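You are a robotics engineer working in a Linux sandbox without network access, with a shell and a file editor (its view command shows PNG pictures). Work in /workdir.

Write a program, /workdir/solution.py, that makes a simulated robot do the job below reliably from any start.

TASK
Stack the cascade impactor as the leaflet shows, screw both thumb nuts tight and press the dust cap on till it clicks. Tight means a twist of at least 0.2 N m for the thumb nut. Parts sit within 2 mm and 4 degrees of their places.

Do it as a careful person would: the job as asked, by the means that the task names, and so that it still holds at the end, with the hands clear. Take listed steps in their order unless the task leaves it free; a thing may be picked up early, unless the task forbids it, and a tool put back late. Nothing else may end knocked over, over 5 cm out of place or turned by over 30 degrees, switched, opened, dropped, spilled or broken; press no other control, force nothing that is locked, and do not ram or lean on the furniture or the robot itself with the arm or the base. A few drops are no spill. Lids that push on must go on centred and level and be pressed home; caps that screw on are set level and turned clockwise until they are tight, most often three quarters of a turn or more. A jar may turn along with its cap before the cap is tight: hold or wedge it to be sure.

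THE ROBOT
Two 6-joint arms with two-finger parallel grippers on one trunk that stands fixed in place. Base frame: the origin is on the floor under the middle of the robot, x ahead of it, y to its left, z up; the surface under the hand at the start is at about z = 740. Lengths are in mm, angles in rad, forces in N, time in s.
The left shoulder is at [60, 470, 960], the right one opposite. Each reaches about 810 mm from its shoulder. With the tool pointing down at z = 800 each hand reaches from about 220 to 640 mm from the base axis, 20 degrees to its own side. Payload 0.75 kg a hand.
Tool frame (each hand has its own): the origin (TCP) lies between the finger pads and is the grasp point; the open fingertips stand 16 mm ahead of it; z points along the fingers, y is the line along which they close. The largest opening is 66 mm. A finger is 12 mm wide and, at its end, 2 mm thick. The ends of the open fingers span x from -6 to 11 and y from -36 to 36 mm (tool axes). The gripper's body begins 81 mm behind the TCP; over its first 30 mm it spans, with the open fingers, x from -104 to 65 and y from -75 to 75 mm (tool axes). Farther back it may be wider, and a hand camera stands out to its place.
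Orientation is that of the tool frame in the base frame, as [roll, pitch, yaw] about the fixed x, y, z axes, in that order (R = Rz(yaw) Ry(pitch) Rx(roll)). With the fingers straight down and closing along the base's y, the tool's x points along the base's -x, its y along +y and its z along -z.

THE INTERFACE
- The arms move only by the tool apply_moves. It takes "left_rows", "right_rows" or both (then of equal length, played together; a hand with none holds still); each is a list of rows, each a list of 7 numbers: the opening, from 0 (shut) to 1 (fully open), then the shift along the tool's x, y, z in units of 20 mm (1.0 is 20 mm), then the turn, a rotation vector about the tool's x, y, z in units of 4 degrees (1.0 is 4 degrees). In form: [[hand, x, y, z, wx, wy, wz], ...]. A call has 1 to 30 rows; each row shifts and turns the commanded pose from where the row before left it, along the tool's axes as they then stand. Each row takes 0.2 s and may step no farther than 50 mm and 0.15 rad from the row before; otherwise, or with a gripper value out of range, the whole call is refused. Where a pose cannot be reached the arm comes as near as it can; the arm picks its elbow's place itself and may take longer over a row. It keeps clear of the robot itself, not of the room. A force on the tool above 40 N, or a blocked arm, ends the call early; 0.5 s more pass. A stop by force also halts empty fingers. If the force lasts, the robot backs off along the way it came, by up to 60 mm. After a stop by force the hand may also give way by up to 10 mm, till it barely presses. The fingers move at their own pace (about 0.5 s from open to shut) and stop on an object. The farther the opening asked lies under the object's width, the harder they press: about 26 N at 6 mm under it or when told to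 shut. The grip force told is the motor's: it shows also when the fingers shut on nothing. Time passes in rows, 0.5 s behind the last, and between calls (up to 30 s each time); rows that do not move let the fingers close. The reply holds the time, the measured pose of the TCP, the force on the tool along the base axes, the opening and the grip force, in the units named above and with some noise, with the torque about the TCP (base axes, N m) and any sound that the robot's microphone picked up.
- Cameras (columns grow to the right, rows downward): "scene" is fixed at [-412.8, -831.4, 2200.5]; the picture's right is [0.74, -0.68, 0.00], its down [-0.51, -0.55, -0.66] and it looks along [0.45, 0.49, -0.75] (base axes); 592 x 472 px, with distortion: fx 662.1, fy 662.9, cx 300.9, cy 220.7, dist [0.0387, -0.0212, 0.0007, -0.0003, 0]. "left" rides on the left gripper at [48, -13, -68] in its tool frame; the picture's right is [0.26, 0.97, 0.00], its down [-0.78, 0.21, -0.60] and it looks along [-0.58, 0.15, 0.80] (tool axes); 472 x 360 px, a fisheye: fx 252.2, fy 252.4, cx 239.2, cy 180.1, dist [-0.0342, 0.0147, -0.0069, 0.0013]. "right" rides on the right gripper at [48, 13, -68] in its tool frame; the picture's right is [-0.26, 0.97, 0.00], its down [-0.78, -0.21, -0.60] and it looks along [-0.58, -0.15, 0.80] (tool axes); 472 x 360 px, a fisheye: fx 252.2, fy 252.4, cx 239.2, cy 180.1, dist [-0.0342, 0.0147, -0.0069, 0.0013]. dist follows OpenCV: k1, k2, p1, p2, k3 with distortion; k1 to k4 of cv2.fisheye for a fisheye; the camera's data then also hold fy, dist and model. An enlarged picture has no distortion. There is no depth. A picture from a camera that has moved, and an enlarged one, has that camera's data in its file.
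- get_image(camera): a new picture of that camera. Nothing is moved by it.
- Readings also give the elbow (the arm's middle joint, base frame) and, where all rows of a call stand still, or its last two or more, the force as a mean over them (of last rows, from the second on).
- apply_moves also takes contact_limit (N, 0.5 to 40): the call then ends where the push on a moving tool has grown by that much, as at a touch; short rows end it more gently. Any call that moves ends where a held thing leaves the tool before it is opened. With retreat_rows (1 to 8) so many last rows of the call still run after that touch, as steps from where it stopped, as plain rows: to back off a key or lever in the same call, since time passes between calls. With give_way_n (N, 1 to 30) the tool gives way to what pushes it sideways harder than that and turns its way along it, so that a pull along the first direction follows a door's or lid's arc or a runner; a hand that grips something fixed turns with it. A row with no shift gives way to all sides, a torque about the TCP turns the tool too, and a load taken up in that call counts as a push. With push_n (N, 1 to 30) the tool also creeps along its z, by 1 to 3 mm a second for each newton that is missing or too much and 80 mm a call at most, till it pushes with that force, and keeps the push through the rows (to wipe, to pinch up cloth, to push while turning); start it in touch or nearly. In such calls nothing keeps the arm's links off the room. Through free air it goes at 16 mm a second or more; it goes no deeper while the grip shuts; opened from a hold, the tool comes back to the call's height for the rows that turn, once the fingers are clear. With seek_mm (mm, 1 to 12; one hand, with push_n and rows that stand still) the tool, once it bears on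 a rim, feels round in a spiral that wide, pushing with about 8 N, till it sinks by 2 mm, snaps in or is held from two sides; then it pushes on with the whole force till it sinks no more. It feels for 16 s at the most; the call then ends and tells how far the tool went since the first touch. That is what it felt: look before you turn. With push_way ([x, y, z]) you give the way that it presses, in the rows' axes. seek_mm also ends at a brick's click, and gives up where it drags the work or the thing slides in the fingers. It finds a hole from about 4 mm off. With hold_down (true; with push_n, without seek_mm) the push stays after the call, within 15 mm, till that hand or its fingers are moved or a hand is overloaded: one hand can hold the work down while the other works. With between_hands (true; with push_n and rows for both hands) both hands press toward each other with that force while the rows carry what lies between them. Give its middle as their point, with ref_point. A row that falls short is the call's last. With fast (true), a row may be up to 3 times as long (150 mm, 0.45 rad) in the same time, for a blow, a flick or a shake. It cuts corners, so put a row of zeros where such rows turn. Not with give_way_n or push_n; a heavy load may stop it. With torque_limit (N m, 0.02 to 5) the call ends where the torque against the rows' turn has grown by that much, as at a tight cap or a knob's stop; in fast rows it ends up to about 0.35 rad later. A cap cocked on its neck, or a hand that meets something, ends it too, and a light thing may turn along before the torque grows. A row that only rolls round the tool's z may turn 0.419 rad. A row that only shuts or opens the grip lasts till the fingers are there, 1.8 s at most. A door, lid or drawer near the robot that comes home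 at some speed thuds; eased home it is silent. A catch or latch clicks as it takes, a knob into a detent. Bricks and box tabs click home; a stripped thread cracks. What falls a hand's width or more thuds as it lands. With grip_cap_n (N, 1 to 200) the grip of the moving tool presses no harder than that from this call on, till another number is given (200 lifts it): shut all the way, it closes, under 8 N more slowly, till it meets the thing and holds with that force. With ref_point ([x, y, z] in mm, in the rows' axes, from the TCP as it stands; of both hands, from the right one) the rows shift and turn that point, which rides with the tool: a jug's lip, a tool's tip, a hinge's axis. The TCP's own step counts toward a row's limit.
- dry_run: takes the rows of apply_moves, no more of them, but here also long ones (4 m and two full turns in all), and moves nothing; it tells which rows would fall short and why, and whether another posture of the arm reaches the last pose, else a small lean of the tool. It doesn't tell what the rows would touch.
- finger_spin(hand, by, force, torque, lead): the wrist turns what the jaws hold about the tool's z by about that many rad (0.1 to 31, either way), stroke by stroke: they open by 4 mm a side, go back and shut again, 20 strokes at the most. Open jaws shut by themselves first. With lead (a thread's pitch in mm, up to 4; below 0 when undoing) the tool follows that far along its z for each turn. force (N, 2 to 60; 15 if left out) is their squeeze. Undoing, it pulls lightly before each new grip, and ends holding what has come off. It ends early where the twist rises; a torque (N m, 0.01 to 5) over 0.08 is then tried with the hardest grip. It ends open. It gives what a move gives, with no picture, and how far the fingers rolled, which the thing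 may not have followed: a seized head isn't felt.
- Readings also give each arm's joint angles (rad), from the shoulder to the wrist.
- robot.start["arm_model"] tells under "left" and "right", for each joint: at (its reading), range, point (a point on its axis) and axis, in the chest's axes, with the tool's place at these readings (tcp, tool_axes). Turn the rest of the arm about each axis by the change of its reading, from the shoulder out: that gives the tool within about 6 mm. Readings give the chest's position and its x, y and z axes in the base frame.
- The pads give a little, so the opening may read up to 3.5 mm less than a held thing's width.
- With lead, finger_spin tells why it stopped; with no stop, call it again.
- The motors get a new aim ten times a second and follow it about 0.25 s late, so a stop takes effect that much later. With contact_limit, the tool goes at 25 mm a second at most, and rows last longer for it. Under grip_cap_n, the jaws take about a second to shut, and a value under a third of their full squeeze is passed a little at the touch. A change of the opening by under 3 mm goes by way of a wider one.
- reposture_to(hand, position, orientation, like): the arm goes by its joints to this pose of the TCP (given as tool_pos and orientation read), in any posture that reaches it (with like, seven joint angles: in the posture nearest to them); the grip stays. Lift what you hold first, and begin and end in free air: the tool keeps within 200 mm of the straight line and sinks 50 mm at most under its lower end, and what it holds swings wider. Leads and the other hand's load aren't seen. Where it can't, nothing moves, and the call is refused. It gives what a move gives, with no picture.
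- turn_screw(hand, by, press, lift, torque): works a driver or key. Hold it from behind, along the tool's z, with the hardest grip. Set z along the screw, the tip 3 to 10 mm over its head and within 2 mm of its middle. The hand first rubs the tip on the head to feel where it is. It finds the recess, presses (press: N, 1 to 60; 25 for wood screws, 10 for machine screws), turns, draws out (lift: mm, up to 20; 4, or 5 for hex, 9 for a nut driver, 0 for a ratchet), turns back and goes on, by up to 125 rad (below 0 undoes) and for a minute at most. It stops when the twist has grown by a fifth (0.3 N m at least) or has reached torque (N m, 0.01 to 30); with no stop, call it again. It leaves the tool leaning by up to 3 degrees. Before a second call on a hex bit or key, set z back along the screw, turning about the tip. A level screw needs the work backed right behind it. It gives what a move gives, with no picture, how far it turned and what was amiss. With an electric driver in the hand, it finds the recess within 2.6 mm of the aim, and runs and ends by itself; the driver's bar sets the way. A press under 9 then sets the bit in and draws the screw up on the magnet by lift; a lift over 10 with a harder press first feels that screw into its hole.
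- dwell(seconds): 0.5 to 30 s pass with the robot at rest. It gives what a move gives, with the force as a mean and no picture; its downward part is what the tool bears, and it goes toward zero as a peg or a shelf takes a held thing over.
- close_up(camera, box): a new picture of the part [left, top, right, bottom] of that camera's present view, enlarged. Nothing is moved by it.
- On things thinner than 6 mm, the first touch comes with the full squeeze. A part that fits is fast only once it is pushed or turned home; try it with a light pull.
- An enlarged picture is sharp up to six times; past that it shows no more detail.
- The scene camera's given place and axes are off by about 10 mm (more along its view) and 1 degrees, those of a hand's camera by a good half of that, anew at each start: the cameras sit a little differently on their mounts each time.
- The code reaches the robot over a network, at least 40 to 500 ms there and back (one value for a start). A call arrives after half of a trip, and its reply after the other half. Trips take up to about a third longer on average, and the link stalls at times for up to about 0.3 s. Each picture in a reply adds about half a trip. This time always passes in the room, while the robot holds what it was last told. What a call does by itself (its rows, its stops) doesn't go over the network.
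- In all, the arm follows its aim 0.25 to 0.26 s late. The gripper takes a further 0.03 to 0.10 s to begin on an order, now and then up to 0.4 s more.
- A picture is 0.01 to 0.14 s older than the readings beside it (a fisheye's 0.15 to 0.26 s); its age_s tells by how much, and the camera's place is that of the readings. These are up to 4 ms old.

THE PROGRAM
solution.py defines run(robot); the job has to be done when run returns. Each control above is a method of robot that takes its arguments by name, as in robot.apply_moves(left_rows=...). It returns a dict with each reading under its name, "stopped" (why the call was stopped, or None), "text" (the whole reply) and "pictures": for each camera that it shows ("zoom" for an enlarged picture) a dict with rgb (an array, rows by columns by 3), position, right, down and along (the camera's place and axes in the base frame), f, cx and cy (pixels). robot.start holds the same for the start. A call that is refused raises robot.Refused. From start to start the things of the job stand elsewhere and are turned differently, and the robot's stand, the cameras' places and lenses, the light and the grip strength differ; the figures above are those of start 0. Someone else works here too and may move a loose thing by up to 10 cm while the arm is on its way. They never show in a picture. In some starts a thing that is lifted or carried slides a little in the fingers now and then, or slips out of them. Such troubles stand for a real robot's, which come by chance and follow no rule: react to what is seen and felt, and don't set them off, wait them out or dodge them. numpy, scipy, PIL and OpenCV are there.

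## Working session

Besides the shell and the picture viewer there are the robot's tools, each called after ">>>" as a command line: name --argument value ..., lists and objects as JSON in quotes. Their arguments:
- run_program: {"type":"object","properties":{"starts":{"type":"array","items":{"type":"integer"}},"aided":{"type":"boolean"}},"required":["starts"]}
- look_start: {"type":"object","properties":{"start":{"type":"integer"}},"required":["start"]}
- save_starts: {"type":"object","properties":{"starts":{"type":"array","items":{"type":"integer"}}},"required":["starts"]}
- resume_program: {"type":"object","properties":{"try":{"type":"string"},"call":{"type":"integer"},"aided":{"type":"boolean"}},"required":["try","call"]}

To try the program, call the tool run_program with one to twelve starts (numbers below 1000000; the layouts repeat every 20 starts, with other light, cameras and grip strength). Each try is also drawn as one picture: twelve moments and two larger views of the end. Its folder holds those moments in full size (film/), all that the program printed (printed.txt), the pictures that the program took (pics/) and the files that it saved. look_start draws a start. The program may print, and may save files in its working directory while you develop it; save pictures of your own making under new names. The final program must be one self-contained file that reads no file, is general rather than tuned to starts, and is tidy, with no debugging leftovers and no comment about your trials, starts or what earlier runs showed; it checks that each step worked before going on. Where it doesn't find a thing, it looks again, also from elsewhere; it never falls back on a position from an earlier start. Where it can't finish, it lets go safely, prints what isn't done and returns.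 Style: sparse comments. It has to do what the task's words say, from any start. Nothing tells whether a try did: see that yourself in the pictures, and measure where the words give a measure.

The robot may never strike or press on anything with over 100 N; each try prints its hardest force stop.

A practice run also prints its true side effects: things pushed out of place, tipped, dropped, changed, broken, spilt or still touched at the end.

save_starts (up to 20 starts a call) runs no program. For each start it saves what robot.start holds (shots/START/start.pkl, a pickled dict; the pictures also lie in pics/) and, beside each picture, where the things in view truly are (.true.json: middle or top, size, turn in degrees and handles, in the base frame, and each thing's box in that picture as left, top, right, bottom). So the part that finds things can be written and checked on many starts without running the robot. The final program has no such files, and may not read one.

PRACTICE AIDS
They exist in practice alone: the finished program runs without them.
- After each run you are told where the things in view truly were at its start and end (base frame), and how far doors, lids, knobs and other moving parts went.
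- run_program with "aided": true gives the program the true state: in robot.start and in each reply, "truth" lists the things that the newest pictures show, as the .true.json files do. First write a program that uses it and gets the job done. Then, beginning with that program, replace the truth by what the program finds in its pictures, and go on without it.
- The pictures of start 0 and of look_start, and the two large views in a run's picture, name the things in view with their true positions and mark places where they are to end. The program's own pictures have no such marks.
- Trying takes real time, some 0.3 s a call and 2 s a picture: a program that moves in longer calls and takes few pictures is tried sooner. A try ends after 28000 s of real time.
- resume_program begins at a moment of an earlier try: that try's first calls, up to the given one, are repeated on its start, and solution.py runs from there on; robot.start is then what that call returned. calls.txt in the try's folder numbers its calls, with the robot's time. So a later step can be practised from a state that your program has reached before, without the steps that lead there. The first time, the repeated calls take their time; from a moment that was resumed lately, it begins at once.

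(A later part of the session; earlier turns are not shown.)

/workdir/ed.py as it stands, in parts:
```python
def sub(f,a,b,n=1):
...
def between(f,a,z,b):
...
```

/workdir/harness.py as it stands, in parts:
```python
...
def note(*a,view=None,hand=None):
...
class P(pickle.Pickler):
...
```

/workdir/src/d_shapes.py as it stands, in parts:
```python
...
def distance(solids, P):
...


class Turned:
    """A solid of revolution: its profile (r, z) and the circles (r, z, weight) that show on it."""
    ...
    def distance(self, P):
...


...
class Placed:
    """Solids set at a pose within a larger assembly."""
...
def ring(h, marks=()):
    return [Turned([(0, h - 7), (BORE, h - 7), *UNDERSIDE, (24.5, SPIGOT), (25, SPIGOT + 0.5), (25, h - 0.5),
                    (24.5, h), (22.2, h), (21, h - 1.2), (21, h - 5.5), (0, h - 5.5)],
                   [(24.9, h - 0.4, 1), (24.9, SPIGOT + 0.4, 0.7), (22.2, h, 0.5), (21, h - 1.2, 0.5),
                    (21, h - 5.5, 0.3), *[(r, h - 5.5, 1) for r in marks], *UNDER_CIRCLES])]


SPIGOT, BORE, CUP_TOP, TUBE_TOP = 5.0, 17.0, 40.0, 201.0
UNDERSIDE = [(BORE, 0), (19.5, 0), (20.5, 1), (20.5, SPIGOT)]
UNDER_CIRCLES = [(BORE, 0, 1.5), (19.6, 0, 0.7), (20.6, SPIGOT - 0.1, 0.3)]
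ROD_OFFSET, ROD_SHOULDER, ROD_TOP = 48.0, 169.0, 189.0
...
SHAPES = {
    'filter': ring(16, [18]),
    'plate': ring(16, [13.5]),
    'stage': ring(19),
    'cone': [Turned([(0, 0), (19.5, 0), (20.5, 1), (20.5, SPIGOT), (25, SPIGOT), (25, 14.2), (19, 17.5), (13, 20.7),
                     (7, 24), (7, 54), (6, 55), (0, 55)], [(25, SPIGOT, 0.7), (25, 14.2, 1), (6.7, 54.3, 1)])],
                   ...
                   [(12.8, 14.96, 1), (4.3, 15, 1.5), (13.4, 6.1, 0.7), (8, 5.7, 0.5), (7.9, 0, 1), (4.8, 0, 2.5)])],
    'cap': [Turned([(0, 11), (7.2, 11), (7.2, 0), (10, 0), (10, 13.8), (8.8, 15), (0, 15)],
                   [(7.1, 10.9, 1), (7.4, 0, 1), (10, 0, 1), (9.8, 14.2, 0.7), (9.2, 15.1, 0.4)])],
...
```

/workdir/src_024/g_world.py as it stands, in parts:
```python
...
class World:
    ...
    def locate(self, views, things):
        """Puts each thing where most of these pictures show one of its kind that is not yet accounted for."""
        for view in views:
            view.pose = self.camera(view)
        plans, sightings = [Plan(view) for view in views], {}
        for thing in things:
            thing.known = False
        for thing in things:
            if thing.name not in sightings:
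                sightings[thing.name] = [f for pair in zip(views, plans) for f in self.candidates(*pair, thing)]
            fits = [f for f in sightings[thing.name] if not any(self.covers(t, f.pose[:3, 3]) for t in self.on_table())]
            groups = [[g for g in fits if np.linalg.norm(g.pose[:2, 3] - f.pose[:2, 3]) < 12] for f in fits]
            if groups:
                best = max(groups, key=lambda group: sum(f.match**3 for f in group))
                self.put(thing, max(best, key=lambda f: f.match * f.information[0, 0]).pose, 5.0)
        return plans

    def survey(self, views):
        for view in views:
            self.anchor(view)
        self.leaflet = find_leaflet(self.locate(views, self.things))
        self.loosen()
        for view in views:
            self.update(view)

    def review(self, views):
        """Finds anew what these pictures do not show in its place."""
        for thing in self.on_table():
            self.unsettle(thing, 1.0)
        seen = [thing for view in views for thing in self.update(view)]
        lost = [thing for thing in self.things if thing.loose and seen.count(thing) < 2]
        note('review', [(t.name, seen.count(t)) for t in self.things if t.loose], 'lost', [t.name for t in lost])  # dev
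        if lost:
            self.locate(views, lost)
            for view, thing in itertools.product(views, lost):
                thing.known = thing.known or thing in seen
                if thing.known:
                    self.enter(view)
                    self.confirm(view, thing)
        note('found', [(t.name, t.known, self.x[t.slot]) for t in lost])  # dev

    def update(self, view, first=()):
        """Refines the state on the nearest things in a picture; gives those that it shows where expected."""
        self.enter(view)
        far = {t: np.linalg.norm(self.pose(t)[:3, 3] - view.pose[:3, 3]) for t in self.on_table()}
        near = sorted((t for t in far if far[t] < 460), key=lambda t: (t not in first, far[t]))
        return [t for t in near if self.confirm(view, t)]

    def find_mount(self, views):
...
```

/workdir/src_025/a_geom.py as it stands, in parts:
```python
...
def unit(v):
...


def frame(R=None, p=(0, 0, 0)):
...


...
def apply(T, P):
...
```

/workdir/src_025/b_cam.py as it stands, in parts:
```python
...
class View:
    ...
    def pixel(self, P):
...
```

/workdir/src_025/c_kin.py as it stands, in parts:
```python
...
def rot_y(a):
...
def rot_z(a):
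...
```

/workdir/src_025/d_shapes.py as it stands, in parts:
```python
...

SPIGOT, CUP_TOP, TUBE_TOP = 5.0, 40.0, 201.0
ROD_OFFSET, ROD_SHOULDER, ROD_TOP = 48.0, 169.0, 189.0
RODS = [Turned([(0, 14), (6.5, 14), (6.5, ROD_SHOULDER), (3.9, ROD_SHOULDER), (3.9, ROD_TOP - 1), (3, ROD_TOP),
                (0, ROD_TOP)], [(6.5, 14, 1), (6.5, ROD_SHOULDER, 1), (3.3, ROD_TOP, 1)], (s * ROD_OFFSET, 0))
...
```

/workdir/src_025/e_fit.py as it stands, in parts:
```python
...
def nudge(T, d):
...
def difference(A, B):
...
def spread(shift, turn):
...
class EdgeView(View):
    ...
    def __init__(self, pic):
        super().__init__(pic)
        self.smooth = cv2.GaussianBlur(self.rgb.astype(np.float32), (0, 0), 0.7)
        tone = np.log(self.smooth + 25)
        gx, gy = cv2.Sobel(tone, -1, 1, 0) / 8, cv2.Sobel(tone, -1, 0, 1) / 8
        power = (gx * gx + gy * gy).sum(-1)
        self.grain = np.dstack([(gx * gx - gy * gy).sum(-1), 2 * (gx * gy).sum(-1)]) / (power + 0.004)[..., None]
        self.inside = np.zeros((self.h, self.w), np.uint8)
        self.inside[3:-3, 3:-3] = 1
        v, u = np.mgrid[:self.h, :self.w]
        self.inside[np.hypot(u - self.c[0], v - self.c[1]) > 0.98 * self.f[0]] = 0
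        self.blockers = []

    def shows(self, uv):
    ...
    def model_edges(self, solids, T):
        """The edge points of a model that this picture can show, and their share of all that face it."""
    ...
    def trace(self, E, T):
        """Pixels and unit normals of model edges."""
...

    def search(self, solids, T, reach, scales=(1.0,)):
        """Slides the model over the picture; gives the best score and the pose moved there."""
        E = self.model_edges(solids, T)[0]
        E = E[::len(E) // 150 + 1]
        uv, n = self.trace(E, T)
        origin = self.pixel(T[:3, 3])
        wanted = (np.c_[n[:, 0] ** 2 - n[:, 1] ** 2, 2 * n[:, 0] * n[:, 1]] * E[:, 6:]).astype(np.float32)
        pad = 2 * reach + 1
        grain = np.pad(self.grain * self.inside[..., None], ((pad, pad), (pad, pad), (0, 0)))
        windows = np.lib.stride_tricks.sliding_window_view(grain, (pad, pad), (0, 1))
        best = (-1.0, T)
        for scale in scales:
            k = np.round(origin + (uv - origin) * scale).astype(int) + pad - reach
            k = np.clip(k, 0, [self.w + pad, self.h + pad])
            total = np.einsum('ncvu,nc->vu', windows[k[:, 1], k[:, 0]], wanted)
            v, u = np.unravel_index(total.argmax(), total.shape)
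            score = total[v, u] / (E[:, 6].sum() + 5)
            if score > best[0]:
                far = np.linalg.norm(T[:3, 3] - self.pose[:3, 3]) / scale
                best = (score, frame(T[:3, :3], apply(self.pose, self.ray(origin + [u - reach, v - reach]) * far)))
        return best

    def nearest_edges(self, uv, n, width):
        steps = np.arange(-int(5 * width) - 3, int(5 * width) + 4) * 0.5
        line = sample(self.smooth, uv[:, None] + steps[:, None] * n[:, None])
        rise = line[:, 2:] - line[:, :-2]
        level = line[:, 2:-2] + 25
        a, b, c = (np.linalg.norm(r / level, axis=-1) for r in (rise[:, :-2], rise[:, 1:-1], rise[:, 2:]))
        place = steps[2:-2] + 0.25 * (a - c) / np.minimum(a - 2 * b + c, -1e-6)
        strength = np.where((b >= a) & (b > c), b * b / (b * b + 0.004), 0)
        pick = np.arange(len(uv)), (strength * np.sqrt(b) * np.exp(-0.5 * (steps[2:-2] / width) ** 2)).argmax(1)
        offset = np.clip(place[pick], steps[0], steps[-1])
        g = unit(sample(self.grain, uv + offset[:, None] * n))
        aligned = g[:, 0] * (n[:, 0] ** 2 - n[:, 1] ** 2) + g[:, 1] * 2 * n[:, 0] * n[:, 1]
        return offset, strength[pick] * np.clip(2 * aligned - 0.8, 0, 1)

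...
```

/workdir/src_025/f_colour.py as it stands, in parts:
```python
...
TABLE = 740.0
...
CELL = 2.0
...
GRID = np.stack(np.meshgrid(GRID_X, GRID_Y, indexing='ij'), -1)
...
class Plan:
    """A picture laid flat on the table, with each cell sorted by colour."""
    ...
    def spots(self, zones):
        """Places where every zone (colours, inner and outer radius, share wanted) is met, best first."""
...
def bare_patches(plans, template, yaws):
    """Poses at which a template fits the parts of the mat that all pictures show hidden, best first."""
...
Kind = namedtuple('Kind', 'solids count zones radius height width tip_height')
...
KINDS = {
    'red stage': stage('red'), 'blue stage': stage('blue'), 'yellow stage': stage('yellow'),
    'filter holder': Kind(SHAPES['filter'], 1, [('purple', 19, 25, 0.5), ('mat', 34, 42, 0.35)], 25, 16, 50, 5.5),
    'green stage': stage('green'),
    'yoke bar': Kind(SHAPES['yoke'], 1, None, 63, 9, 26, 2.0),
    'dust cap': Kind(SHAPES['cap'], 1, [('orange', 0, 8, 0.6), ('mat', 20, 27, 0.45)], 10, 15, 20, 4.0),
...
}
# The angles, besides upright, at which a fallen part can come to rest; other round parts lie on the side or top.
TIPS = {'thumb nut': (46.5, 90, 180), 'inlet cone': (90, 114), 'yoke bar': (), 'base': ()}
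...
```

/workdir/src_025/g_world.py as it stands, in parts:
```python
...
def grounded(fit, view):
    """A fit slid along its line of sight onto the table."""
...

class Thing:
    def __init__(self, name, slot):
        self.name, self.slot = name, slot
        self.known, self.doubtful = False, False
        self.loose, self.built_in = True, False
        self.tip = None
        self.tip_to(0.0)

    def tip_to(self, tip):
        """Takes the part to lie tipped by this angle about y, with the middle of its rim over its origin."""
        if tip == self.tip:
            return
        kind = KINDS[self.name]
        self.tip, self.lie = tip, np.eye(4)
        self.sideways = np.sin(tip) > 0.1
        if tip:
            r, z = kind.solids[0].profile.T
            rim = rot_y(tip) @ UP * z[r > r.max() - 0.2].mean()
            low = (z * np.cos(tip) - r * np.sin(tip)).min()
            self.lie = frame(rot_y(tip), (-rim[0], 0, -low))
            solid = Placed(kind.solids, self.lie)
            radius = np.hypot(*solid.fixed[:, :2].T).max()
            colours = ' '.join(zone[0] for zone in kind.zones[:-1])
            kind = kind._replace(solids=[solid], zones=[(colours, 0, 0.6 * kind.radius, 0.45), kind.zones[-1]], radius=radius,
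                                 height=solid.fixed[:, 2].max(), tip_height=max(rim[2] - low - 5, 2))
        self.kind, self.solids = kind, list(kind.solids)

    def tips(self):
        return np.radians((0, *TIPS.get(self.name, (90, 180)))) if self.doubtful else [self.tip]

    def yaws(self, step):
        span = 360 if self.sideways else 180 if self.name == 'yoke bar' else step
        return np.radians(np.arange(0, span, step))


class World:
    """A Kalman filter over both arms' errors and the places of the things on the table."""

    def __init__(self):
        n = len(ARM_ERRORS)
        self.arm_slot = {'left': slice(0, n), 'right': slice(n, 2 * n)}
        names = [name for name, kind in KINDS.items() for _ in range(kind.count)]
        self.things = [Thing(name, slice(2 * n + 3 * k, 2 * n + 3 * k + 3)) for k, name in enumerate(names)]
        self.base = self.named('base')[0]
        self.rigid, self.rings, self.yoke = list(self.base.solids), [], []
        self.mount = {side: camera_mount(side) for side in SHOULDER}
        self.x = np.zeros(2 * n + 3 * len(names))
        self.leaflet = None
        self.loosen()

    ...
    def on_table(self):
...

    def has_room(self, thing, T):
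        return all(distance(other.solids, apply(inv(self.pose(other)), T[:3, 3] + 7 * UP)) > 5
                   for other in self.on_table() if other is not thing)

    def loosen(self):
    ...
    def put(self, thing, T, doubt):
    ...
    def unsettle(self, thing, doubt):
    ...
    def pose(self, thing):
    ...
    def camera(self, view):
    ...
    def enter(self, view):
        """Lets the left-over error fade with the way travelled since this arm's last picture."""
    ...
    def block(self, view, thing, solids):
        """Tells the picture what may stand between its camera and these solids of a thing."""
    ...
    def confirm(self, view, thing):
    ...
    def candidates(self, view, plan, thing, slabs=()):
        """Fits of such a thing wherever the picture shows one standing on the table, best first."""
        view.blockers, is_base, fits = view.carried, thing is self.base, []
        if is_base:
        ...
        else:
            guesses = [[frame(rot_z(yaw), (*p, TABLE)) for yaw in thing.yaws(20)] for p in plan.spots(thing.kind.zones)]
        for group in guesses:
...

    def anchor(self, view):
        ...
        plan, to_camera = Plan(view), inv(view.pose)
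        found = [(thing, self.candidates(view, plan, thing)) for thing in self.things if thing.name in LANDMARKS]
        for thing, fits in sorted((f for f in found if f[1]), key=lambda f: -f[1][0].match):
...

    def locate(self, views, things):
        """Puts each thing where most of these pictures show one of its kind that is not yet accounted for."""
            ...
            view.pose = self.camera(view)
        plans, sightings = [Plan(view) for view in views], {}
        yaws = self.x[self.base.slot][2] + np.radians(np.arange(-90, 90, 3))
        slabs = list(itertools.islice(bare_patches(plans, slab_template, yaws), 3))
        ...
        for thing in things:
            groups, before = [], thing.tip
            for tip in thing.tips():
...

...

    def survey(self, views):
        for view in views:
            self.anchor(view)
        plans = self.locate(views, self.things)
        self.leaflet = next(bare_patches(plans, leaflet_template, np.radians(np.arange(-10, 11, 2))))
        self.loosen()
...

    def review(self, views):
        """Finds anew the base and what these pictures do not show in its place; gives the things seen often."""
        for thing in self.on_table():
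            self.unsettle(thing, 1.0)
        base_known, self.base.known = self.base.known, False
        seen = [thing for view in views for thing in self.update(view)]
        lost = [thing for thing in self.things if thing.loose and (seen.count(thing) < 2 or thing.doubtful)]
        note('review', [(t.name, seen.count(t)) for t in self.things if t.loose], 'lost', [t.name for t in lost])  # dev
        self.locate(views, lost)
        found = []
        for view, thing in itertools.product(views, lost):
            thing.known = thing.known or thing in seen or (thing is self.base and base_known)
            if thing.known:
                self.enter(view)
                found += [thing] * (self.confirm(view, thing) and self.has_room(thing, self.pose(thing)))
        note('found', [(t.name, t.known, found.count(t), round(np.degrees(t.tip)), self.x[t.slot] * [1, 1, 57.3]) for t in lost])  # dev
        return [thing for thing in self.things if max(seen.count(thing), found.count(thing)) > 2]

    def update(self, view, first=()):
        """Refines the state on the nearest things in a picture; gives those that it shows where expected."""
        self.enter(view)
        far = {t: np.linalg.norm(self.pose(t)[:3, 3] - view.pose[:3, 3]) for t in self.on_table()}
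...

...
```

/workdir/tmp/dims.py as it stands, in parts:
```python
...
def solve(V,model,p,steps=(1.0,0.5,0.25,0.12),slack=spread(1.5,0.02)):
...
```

View /workdir/tmp/a.png

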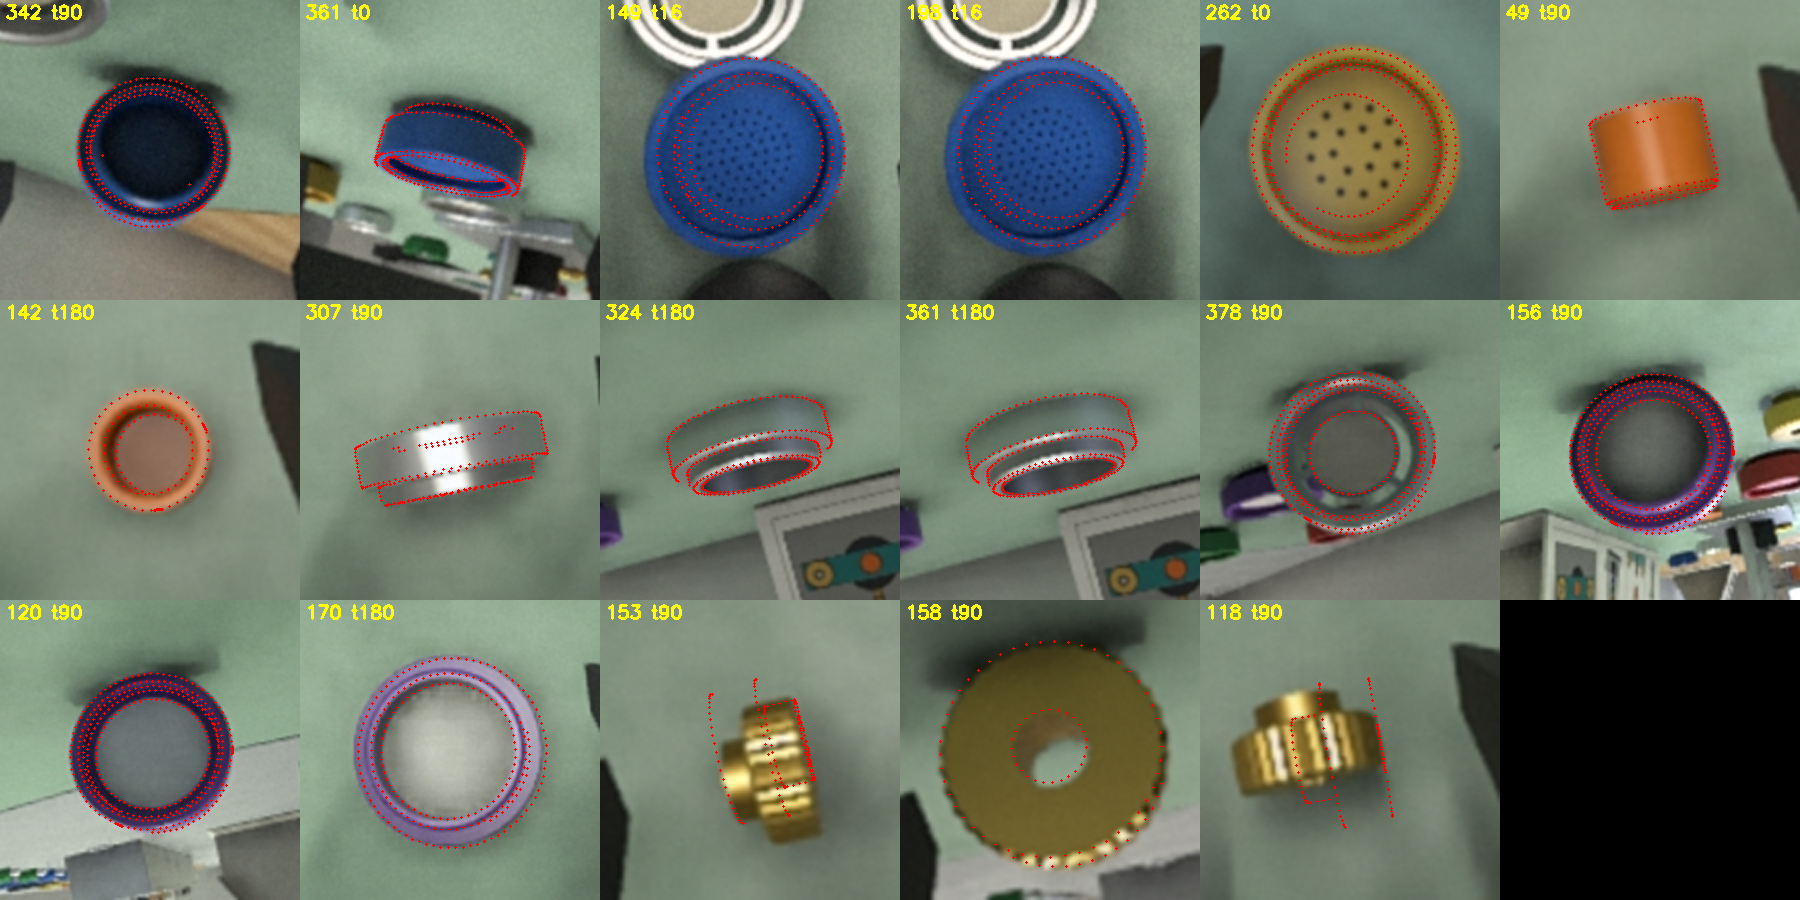

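```bash
cd /workdir && export OMP_NUM_THREADS=1 && python - <<'E'
from ed import *
# shapes
sub('d',"(0, h - 7), (BORE, h - 7), *UNDERSIDE,","*UNDERSIDE,")
sub('d',"""SPIGOT, BORE, CUP_TOP, TUBE_TOP = 5.0, 17.0, 40.0, 201.0
UNDERSIDE = [(BORE, 0), (19.5, 0), (20.5, 1), (20.5, SPIGOT)]
UNDER_CIRCLES = [(BORE, 0, 1.5),""","""SPIGOT, CUP_TOP, TUBE_TOP = 5.0, 40.0, 201.0
UNDERSIDE = [(0, 0), (19.5, 0), (20.5, 1), (20.5, SPIGOT)]
UNDER_CIRCLES = [(17, 0, 1.5),""")
between('d',"    'cone': [Turned(","    'cap': [Turned(","""    'cone': [Turned([*UNDERSIDE, (25, SPIGOT), (25, 14.2), (19, 17.5), (13, 20.7), (7, 24), (7, 54), (6, 55), (0, 55)],
                    [(25, SPIGOT, 0.7), (25, 14.2, 1), (6.7, 54.3, 1), *UNDER_CIRCLES])],
    'nut': [Turned([(4.3, 0), (7.9, 0), (7.9, 5.8), (13.4, 5.8), (13.4, 14.2), (12.6, 15), (4.3, 15)],
                   [(12.8, 14.96, 1), (4.3, 15, 1.5), (13.4, 6.1, 0.7), (8, 5.7, 0.5), (7.9, 0, 1), (4.8, 0, 2.5)])],
""")
# fitting
between('e',"    def search(self","    def nearest_edges(",'''    def overlays(self, solids, T, reach, scales=(1.0,)):
        """For each scale, how well the model meets the picture's edges at every shift of up to `reach` pixels."""
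        E = self.model_edges(solids, T)[0]
        E = E[::len(E) // 150 + 1]
        uv, n = self.trace(E, T)
        origin = self.pixel(T[:3, 3])
        wanted = (np.c_[n[:, 0] ** 2 - n[:, 1] ** 2, 2 * n[:, 0] * n[:, 1]] * E[:, 6:]).astype(np.float32)
        pad = 2 * reach + 1
        grain = cv2.copyMakeBorder(self.grain, pad, pad, pad, pad, cv2.BORDER_CONSTANT)
        windows = np.lib.stride_tricks.sliding_window_view(grain, (pad, pad), (0, 1))
        for scale in scales:
            k = np.round(origin + (uv - origin) * scale).astype(int) + pad - reach
            k = np.clip(k, 0, [self.w + pad, self.h + pad])
            yield np.einsum('ncvu,nc->vu', windows[k[:, 1], k[:, 0]], wanted) / float(E[:, 6].sum() + 5)

    def search(self, solids, T, reach, scales=(1.0,)):
        """Slides the model over the picture; gives the best score and the pose moved there."""
        scores = np.array(list(self.overlays(solids, T, reach, scales)))
        k, v, u = np.unravel_index(scores.argmax(), scores.shape)
        far = np.linalg.norm(T[:3, 3] - self.pose[:3, 3]) / scales[k]
        sight = self.ray(self.pixel(T[:3, 3]) + [u - reach, v - reach])
        return scores.max(), frame(T[:3, :3], apply(self.pose, sight * far))

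''')
sub('e',"        self.blockers = []\n","        self.grain *= self.inside[..., None]\n        self.blockers = []\n")
open('src/e_fit.py','a').write('''

def search_jointly(views, solids, turns, point, span):
    """For each of these orientations, the place near a point that suits all pictures best; best first."""
    places = point + np.mgrid[-15:16, -15:16, -15:16].reshape(3, -1).T * span / 15
    shifts = [np.round(view.pixel(places) - view.pixel(point)).astype(int) for view in views]
    found = []
    for R in turns:
        total = 0
        for view, shift in zip(views, shifts):
            reach = int(np.abs(shift).max())
            scores = cv2.GaussianBlur(next(view.overlays(solids, frame(R, point), reach)), (0, 0), 0.7 + span / 20)
            total = total + scores[shift[:, 1] + reach, shift[:, 0] + reach]
        found.append((total.max(), frame(R, places[total.argmax()])))
    return [T for _, T in sorted(found, key=lambda f: -f[0])]


def fit_jointly(views, solids, T):
    """Refines a pose on several pictures at once; gives the mean match and the pose."""
    for width in (4, 3, 2, 1.5, 1.5, 1):
        fits = [view.fit(solids, T, spread(0.6 * width, 0.012 * width**2), widths=(width, width)) for view in views]
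        weights = [np.linalg.solve(np.eye(6) + f.information @ spread(0.5, 0.01), f.information) for f in fits]
        pull = sum(w @ difference(f.pose, T) for w, f in zip(weights, fits))
        T = nudge(T, np.linalg.solve(sum(weights) + 0.01 * np.eye(6), pull))
    return sum(f.match * f.shown for f in fits) / sum(f.shown + 0.05 for f in fits), T
''')
# colours
between('f',"# The angles, besides upright","LANDMARKS","")
sub('f',"'yoke bar': Kind(SHAPES['yoke'], 1, None,","'yoke bar': Kind(SHAPES['yoke'], 1, [('teal', 0, 13, 0.5)],")
# world
between('g',"class Thing:","class World:",'''class Thing:
    def __init__(self, name, slot):
        self.name, self.slot = name, slot
        self.known, self.doubtful = False, False
        self.loose, self.built_in = True, False
        self.waist = (KINDS[name].tip_height + 5) * UP
        self.lay(0.0)

    def lay(self, tip, floor=0.0):
        """Takes the part to lie tipped about y and this high above the table, with its waist over its origin."""
        kind = KINDS[self.name]
        self.tip, self.floor, self.lie = tip, floor, np.eye(4)
        self.sideways = np.sin(tip) > 0.01
        if tip or floor:
            waist = rot_y(tip) @ self.waist
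            rise = floor - Placed(kind.solids, frame(rot_y(tip))).fixed[:, 2].min()
            self.lie = frame(rot_y(tip), (-waist[0], 0, rise))
            solid = Placed(kind.solids, self.lie)
            kind = kind._replace(solids=[solid], radius=np.hypot(*solid.fixed[:, :2].T).max(),
                                 height=solid.fixed[:, 2].max(), tip_height=max(waist[2] + rise - 5, floor + 2))
        self.kind, self.solids = kind, list(kind.solids)

    def yaws(self, step):
        span = 360 if self.sideways else 180 if self.name == 'yoke bar' else step
        return np.radians(np.arange(0, span, step))

    def turns(self):
        """Orientations that it may have after a fall."""
        if self.name == 'yoke bar':
            return [rot_z(yaw) @ rot_y(tip) for yaw in np.radians(range(0, 180, 4)) for tip in (-0.3, -0.15, 0, 0.15, 0.3)]
        return [rot_z(yaw) @ rot_y(tip) for tip in np.radians(range(0, 181, 15))
                for yaw in np.linspace(0, 2 * np.pi, int(24 * np.sin(tip)) + 1, endpoint=False)]


''')
sub('g','''    def has_room(self, thing, T):
        return all(distance(other.solids, apply(inv(self.pose(other)), T[:3, 3] + 7 * UP)) > 5
                   for other in self.on_table() if other is not thing)
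''','''    def room(self, thing, P):
        """How far these points are from all other things."""
        others = [distance(t.solids, apply(inv(self.pose(t)), P)) for t in self.on_table() if t is not thing]
        return np.min(others, 0, initial=np.inf)
''')
sub('g',"guesses = [[frame(rot_z(yaw), (*p, TABLE)) for yaw in thing.yaws(20)] for p in plan.spots(thing.kind.zones)]","guesses = [[frame(None, (*p, TABLE))] for p in plan.spots(thing.kind.zones)]")
between('g',"            groups, before = [], thing.tip","    def survey(self",'''            if thing.name not in sightings:
                sightings[thing.name] = [grounded(fit, view) for view, plan in zip(views, plans)
                                         for fit in self.candidates(view, plan, thing, slabs)]
            fits = [f for f in sightings[thing.name] if self.room(thing, f.pose[:3, 3] + 7 * UP) > 5]
            groups = [[g for g in fits if np.linalg.norm(g.pose[:2, 3] - f.pose[:2, 3]) < 12] for f in fits]
            if groups:
                best = max(groups, key=lambda group: sum(f.match**3 for f in group))
                self.put(thing, max(best, key=lambda f: f.match**6 * f.information[0, 0]).pose, 5.0)

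    def traces(self, thing):
        """Points where a fallen part may be: where it was located, and where the last tour showed its colours."""
        colours = ' '.join(zone[0] for zone in thing.kind.zones if zone[0] != 'mat').split()
        votes = sum(p.colour[c] * 1.0 for p in self.plans for c in colours) / sum(p.seen + 0.2 for p in self.plans)
        size = thing.kind.radius / CELL
        score = cv2.GaussianBlur(votes**2, (0, 0), 0.6 * size) - 1.5 * cv2.GaussianBlur(votes**2, (0, 0), 1.6 * size)
        points = [self.pose(thing)[:3, 3] + 15 * UP] * bool(thing.known)
        for _ in range(12):
            peak = np.r_[GRID[np.unravel_index(score.argmax(), score.shape)], TABLE + 15]
            score[np.linalg.norm(GRID - peak[:2], axis=-1) < thing.kind.radius + 10] = -np.inf
            others = [self.pose(t)[:3, 3] for t in self.on_table()]
            points += [peak] * all(np.linalg.norm((peak - other)[:2]) > 12 for other in others)
        return points[:3]

    def examine(self, views, thing, point):
        """Finds from close pictures how a part lies near a point; tells whether it is there."""
        thing.lay(0.0)
        self.put(thing, frame(None, point), 5.0)
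        solids = [Placed(thing.solids, frame(None, -thing.waist))]
        for view in views:
            view.pose = self.camera(view)
            self.block(view, thing, thing.solids)
        point = search_jointly(views, solids, thing.turns(), point, 22)[0][:3, 3]
        fits = [fit_jointly(views, solids, T) for T in search_jointly(views, solids, thing.turns(), point, 11)[:16]]
        match, T = max(fits, key=lambda fit: fit[0])
        note('examine', thing.name, T[:3, 3], [(round(np.degrees(np.arccos(min(P[2, 2], 1)))), round(np.degrees(np.arctan2(P[1, 2], P[0, 2]))), round(float(m), 2)) for m, P in sorted(fits, key=lambda f: -f[0])])  # dev
        thing.known = match > 0.42 and self.room(thing, apply(T, solids[0].fixed)).max() > 4
        if thing.known:
            ahead = unit((T[:3, 0] * np.copysign(1, -T[2, 0]) if thing.name == 'yoke bar' else T[:3, 2]) * [1, 1, 0])
            tip, floor = np.arctan2(ahead @ T[:3, 2], T[2, 2]), apply(T, solids[0].fixed)[:, 2].min() - TABLE
            level = np.sin(tip) < 0.04 + 1.5 / thing.kind.radius
            thing.lay(np.pi * (tip > 1) if level else tip, floor * (floor > 4))
            self.put(thing, frame(rot_z(np.arctan2(ahead[1], ahead[0])), T[:3, 3]), 2.0)
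            thing.doubtful = False
        return thing.known

''')
sub('g',"        plans, sightings = [Plan(view) for view in views], {}\n","        plans = self.plans = [Plan(view) for view in views]\n        sightings = {}\n")
sub('g',"""        plans = self.locate(views, self.things)
        self.leaflet = next(bare_patches(plans,""","""        self.locate(views, self.things)
        self.leaflet = next(bare_patches(self.plans,""")
sub('g',"        self.leaflet = None\n","        self.leaflet, self.plans = None, []\n")
between('g',"    def review(self","    def update(self",'''    def review(self, views):
        """Finds anew the base and what these pictures do not show standing in its place."""
        for thing in self.things:
            self.unsettle(thing, 1.0)
            if thing.tip or thing.floor or thing.doubtful:
                thing.lay(0.0)
                thing.known, thing.doubtful = False, True
        base_known, self.base.known = self.base.known, False
        seen = [thing for view in views for thing in self.update(view)]
        lost = [thing for thing in self.things if thing.loose and seen.count(thing) < 2]
        note('review', [(t.name, seen.count(t)) for t in self.things if t.loose], 'lost', [t.name for t in lost])  # dev
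        self.locate(views, lost)
        found = []
        for view, thing in itertools.product(views, lost):
            thing.known = thing.known or thing in seen or (thing is self.base and base_known)
            if thing.known:
                self.enter(view)
                found += [thing] * self.confirm(view, thing)
        note('found', [(t.name, t.known, found.count(t), self.x[t.slot] * [1, 1, 57.3]) for t in lost])  # dev

''')
E
grep -n "def block" -A14 src/g_world.py
```

```text
170:    def block(self, view, thing, solids):
171-        """Tells the picture what may stand between its camera and these solids of a thing."""
172-        eye, goal = view.pose[:3, 3], self.pose(thing)[:3, 3]
173-        line = np.linspace(eye, goal, 15)
174-        rest = [s for s in thing.solids if s not in solids]
175-        view.blockers = view.carried + [(rest, inv(view.pose) @ self.pose(thing))] * bool(rest)
176-        for other in self.on_table():
177-            T = self.pose(other)
178-            low = line[line[:, 2] < TABLE + other.kind.height + 5]
179-            if other is not thing and np.linalg.norm(T[:2, 3] - eye[:2]) < np.linalg.norm((goal - eye)[:2]) + 30 and \
180-                    np.linalg.norm(low[:, :2] - T[:2, 3], axis=1).min() < other.kind.radius + thing.kind.radius:
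181-                view.blockers.append((other.solids, inv(view.pose) @ T))
182-
183-    def measure(self, view, thing, start=None, solids=None):
184-        """Fits a thing, or some of its solids, where it is expected or at `start`."""
```

```bash
cd /workdir; ls; ls src; wc -l src/*
```

```text
__pycache__
build.py
dev.py
ed.py
harness.py
mont.py
pics
plt.py
res.py
runs
shots
show.py
sm.py
solution.py
src
src_024
src_025
start0
tmp
tr.py
__pycache__
a_geom.py
b_cam.py
c_kin.py
d_shapes.py
e_fit.py
f_colour.py
g_world.py
h_arm.py
i_plan.py
j_hand.py
k_job.py
l_fit.py
      0 src/__pycache__
     33 src/a_geom.py
     33 src/b_cam.py
     65 src/c_kin.py
    186 src/d_shapes.py
    151 src/e_fit.py
    114 src/f_colour.py
    373 src/g_world.py
    156 src/h_arm.py
    102 src/i_plan.py
    258 src/j_hand.py
    275 src/k_job.py
    371 src/l_fit.py
   2117 total
```

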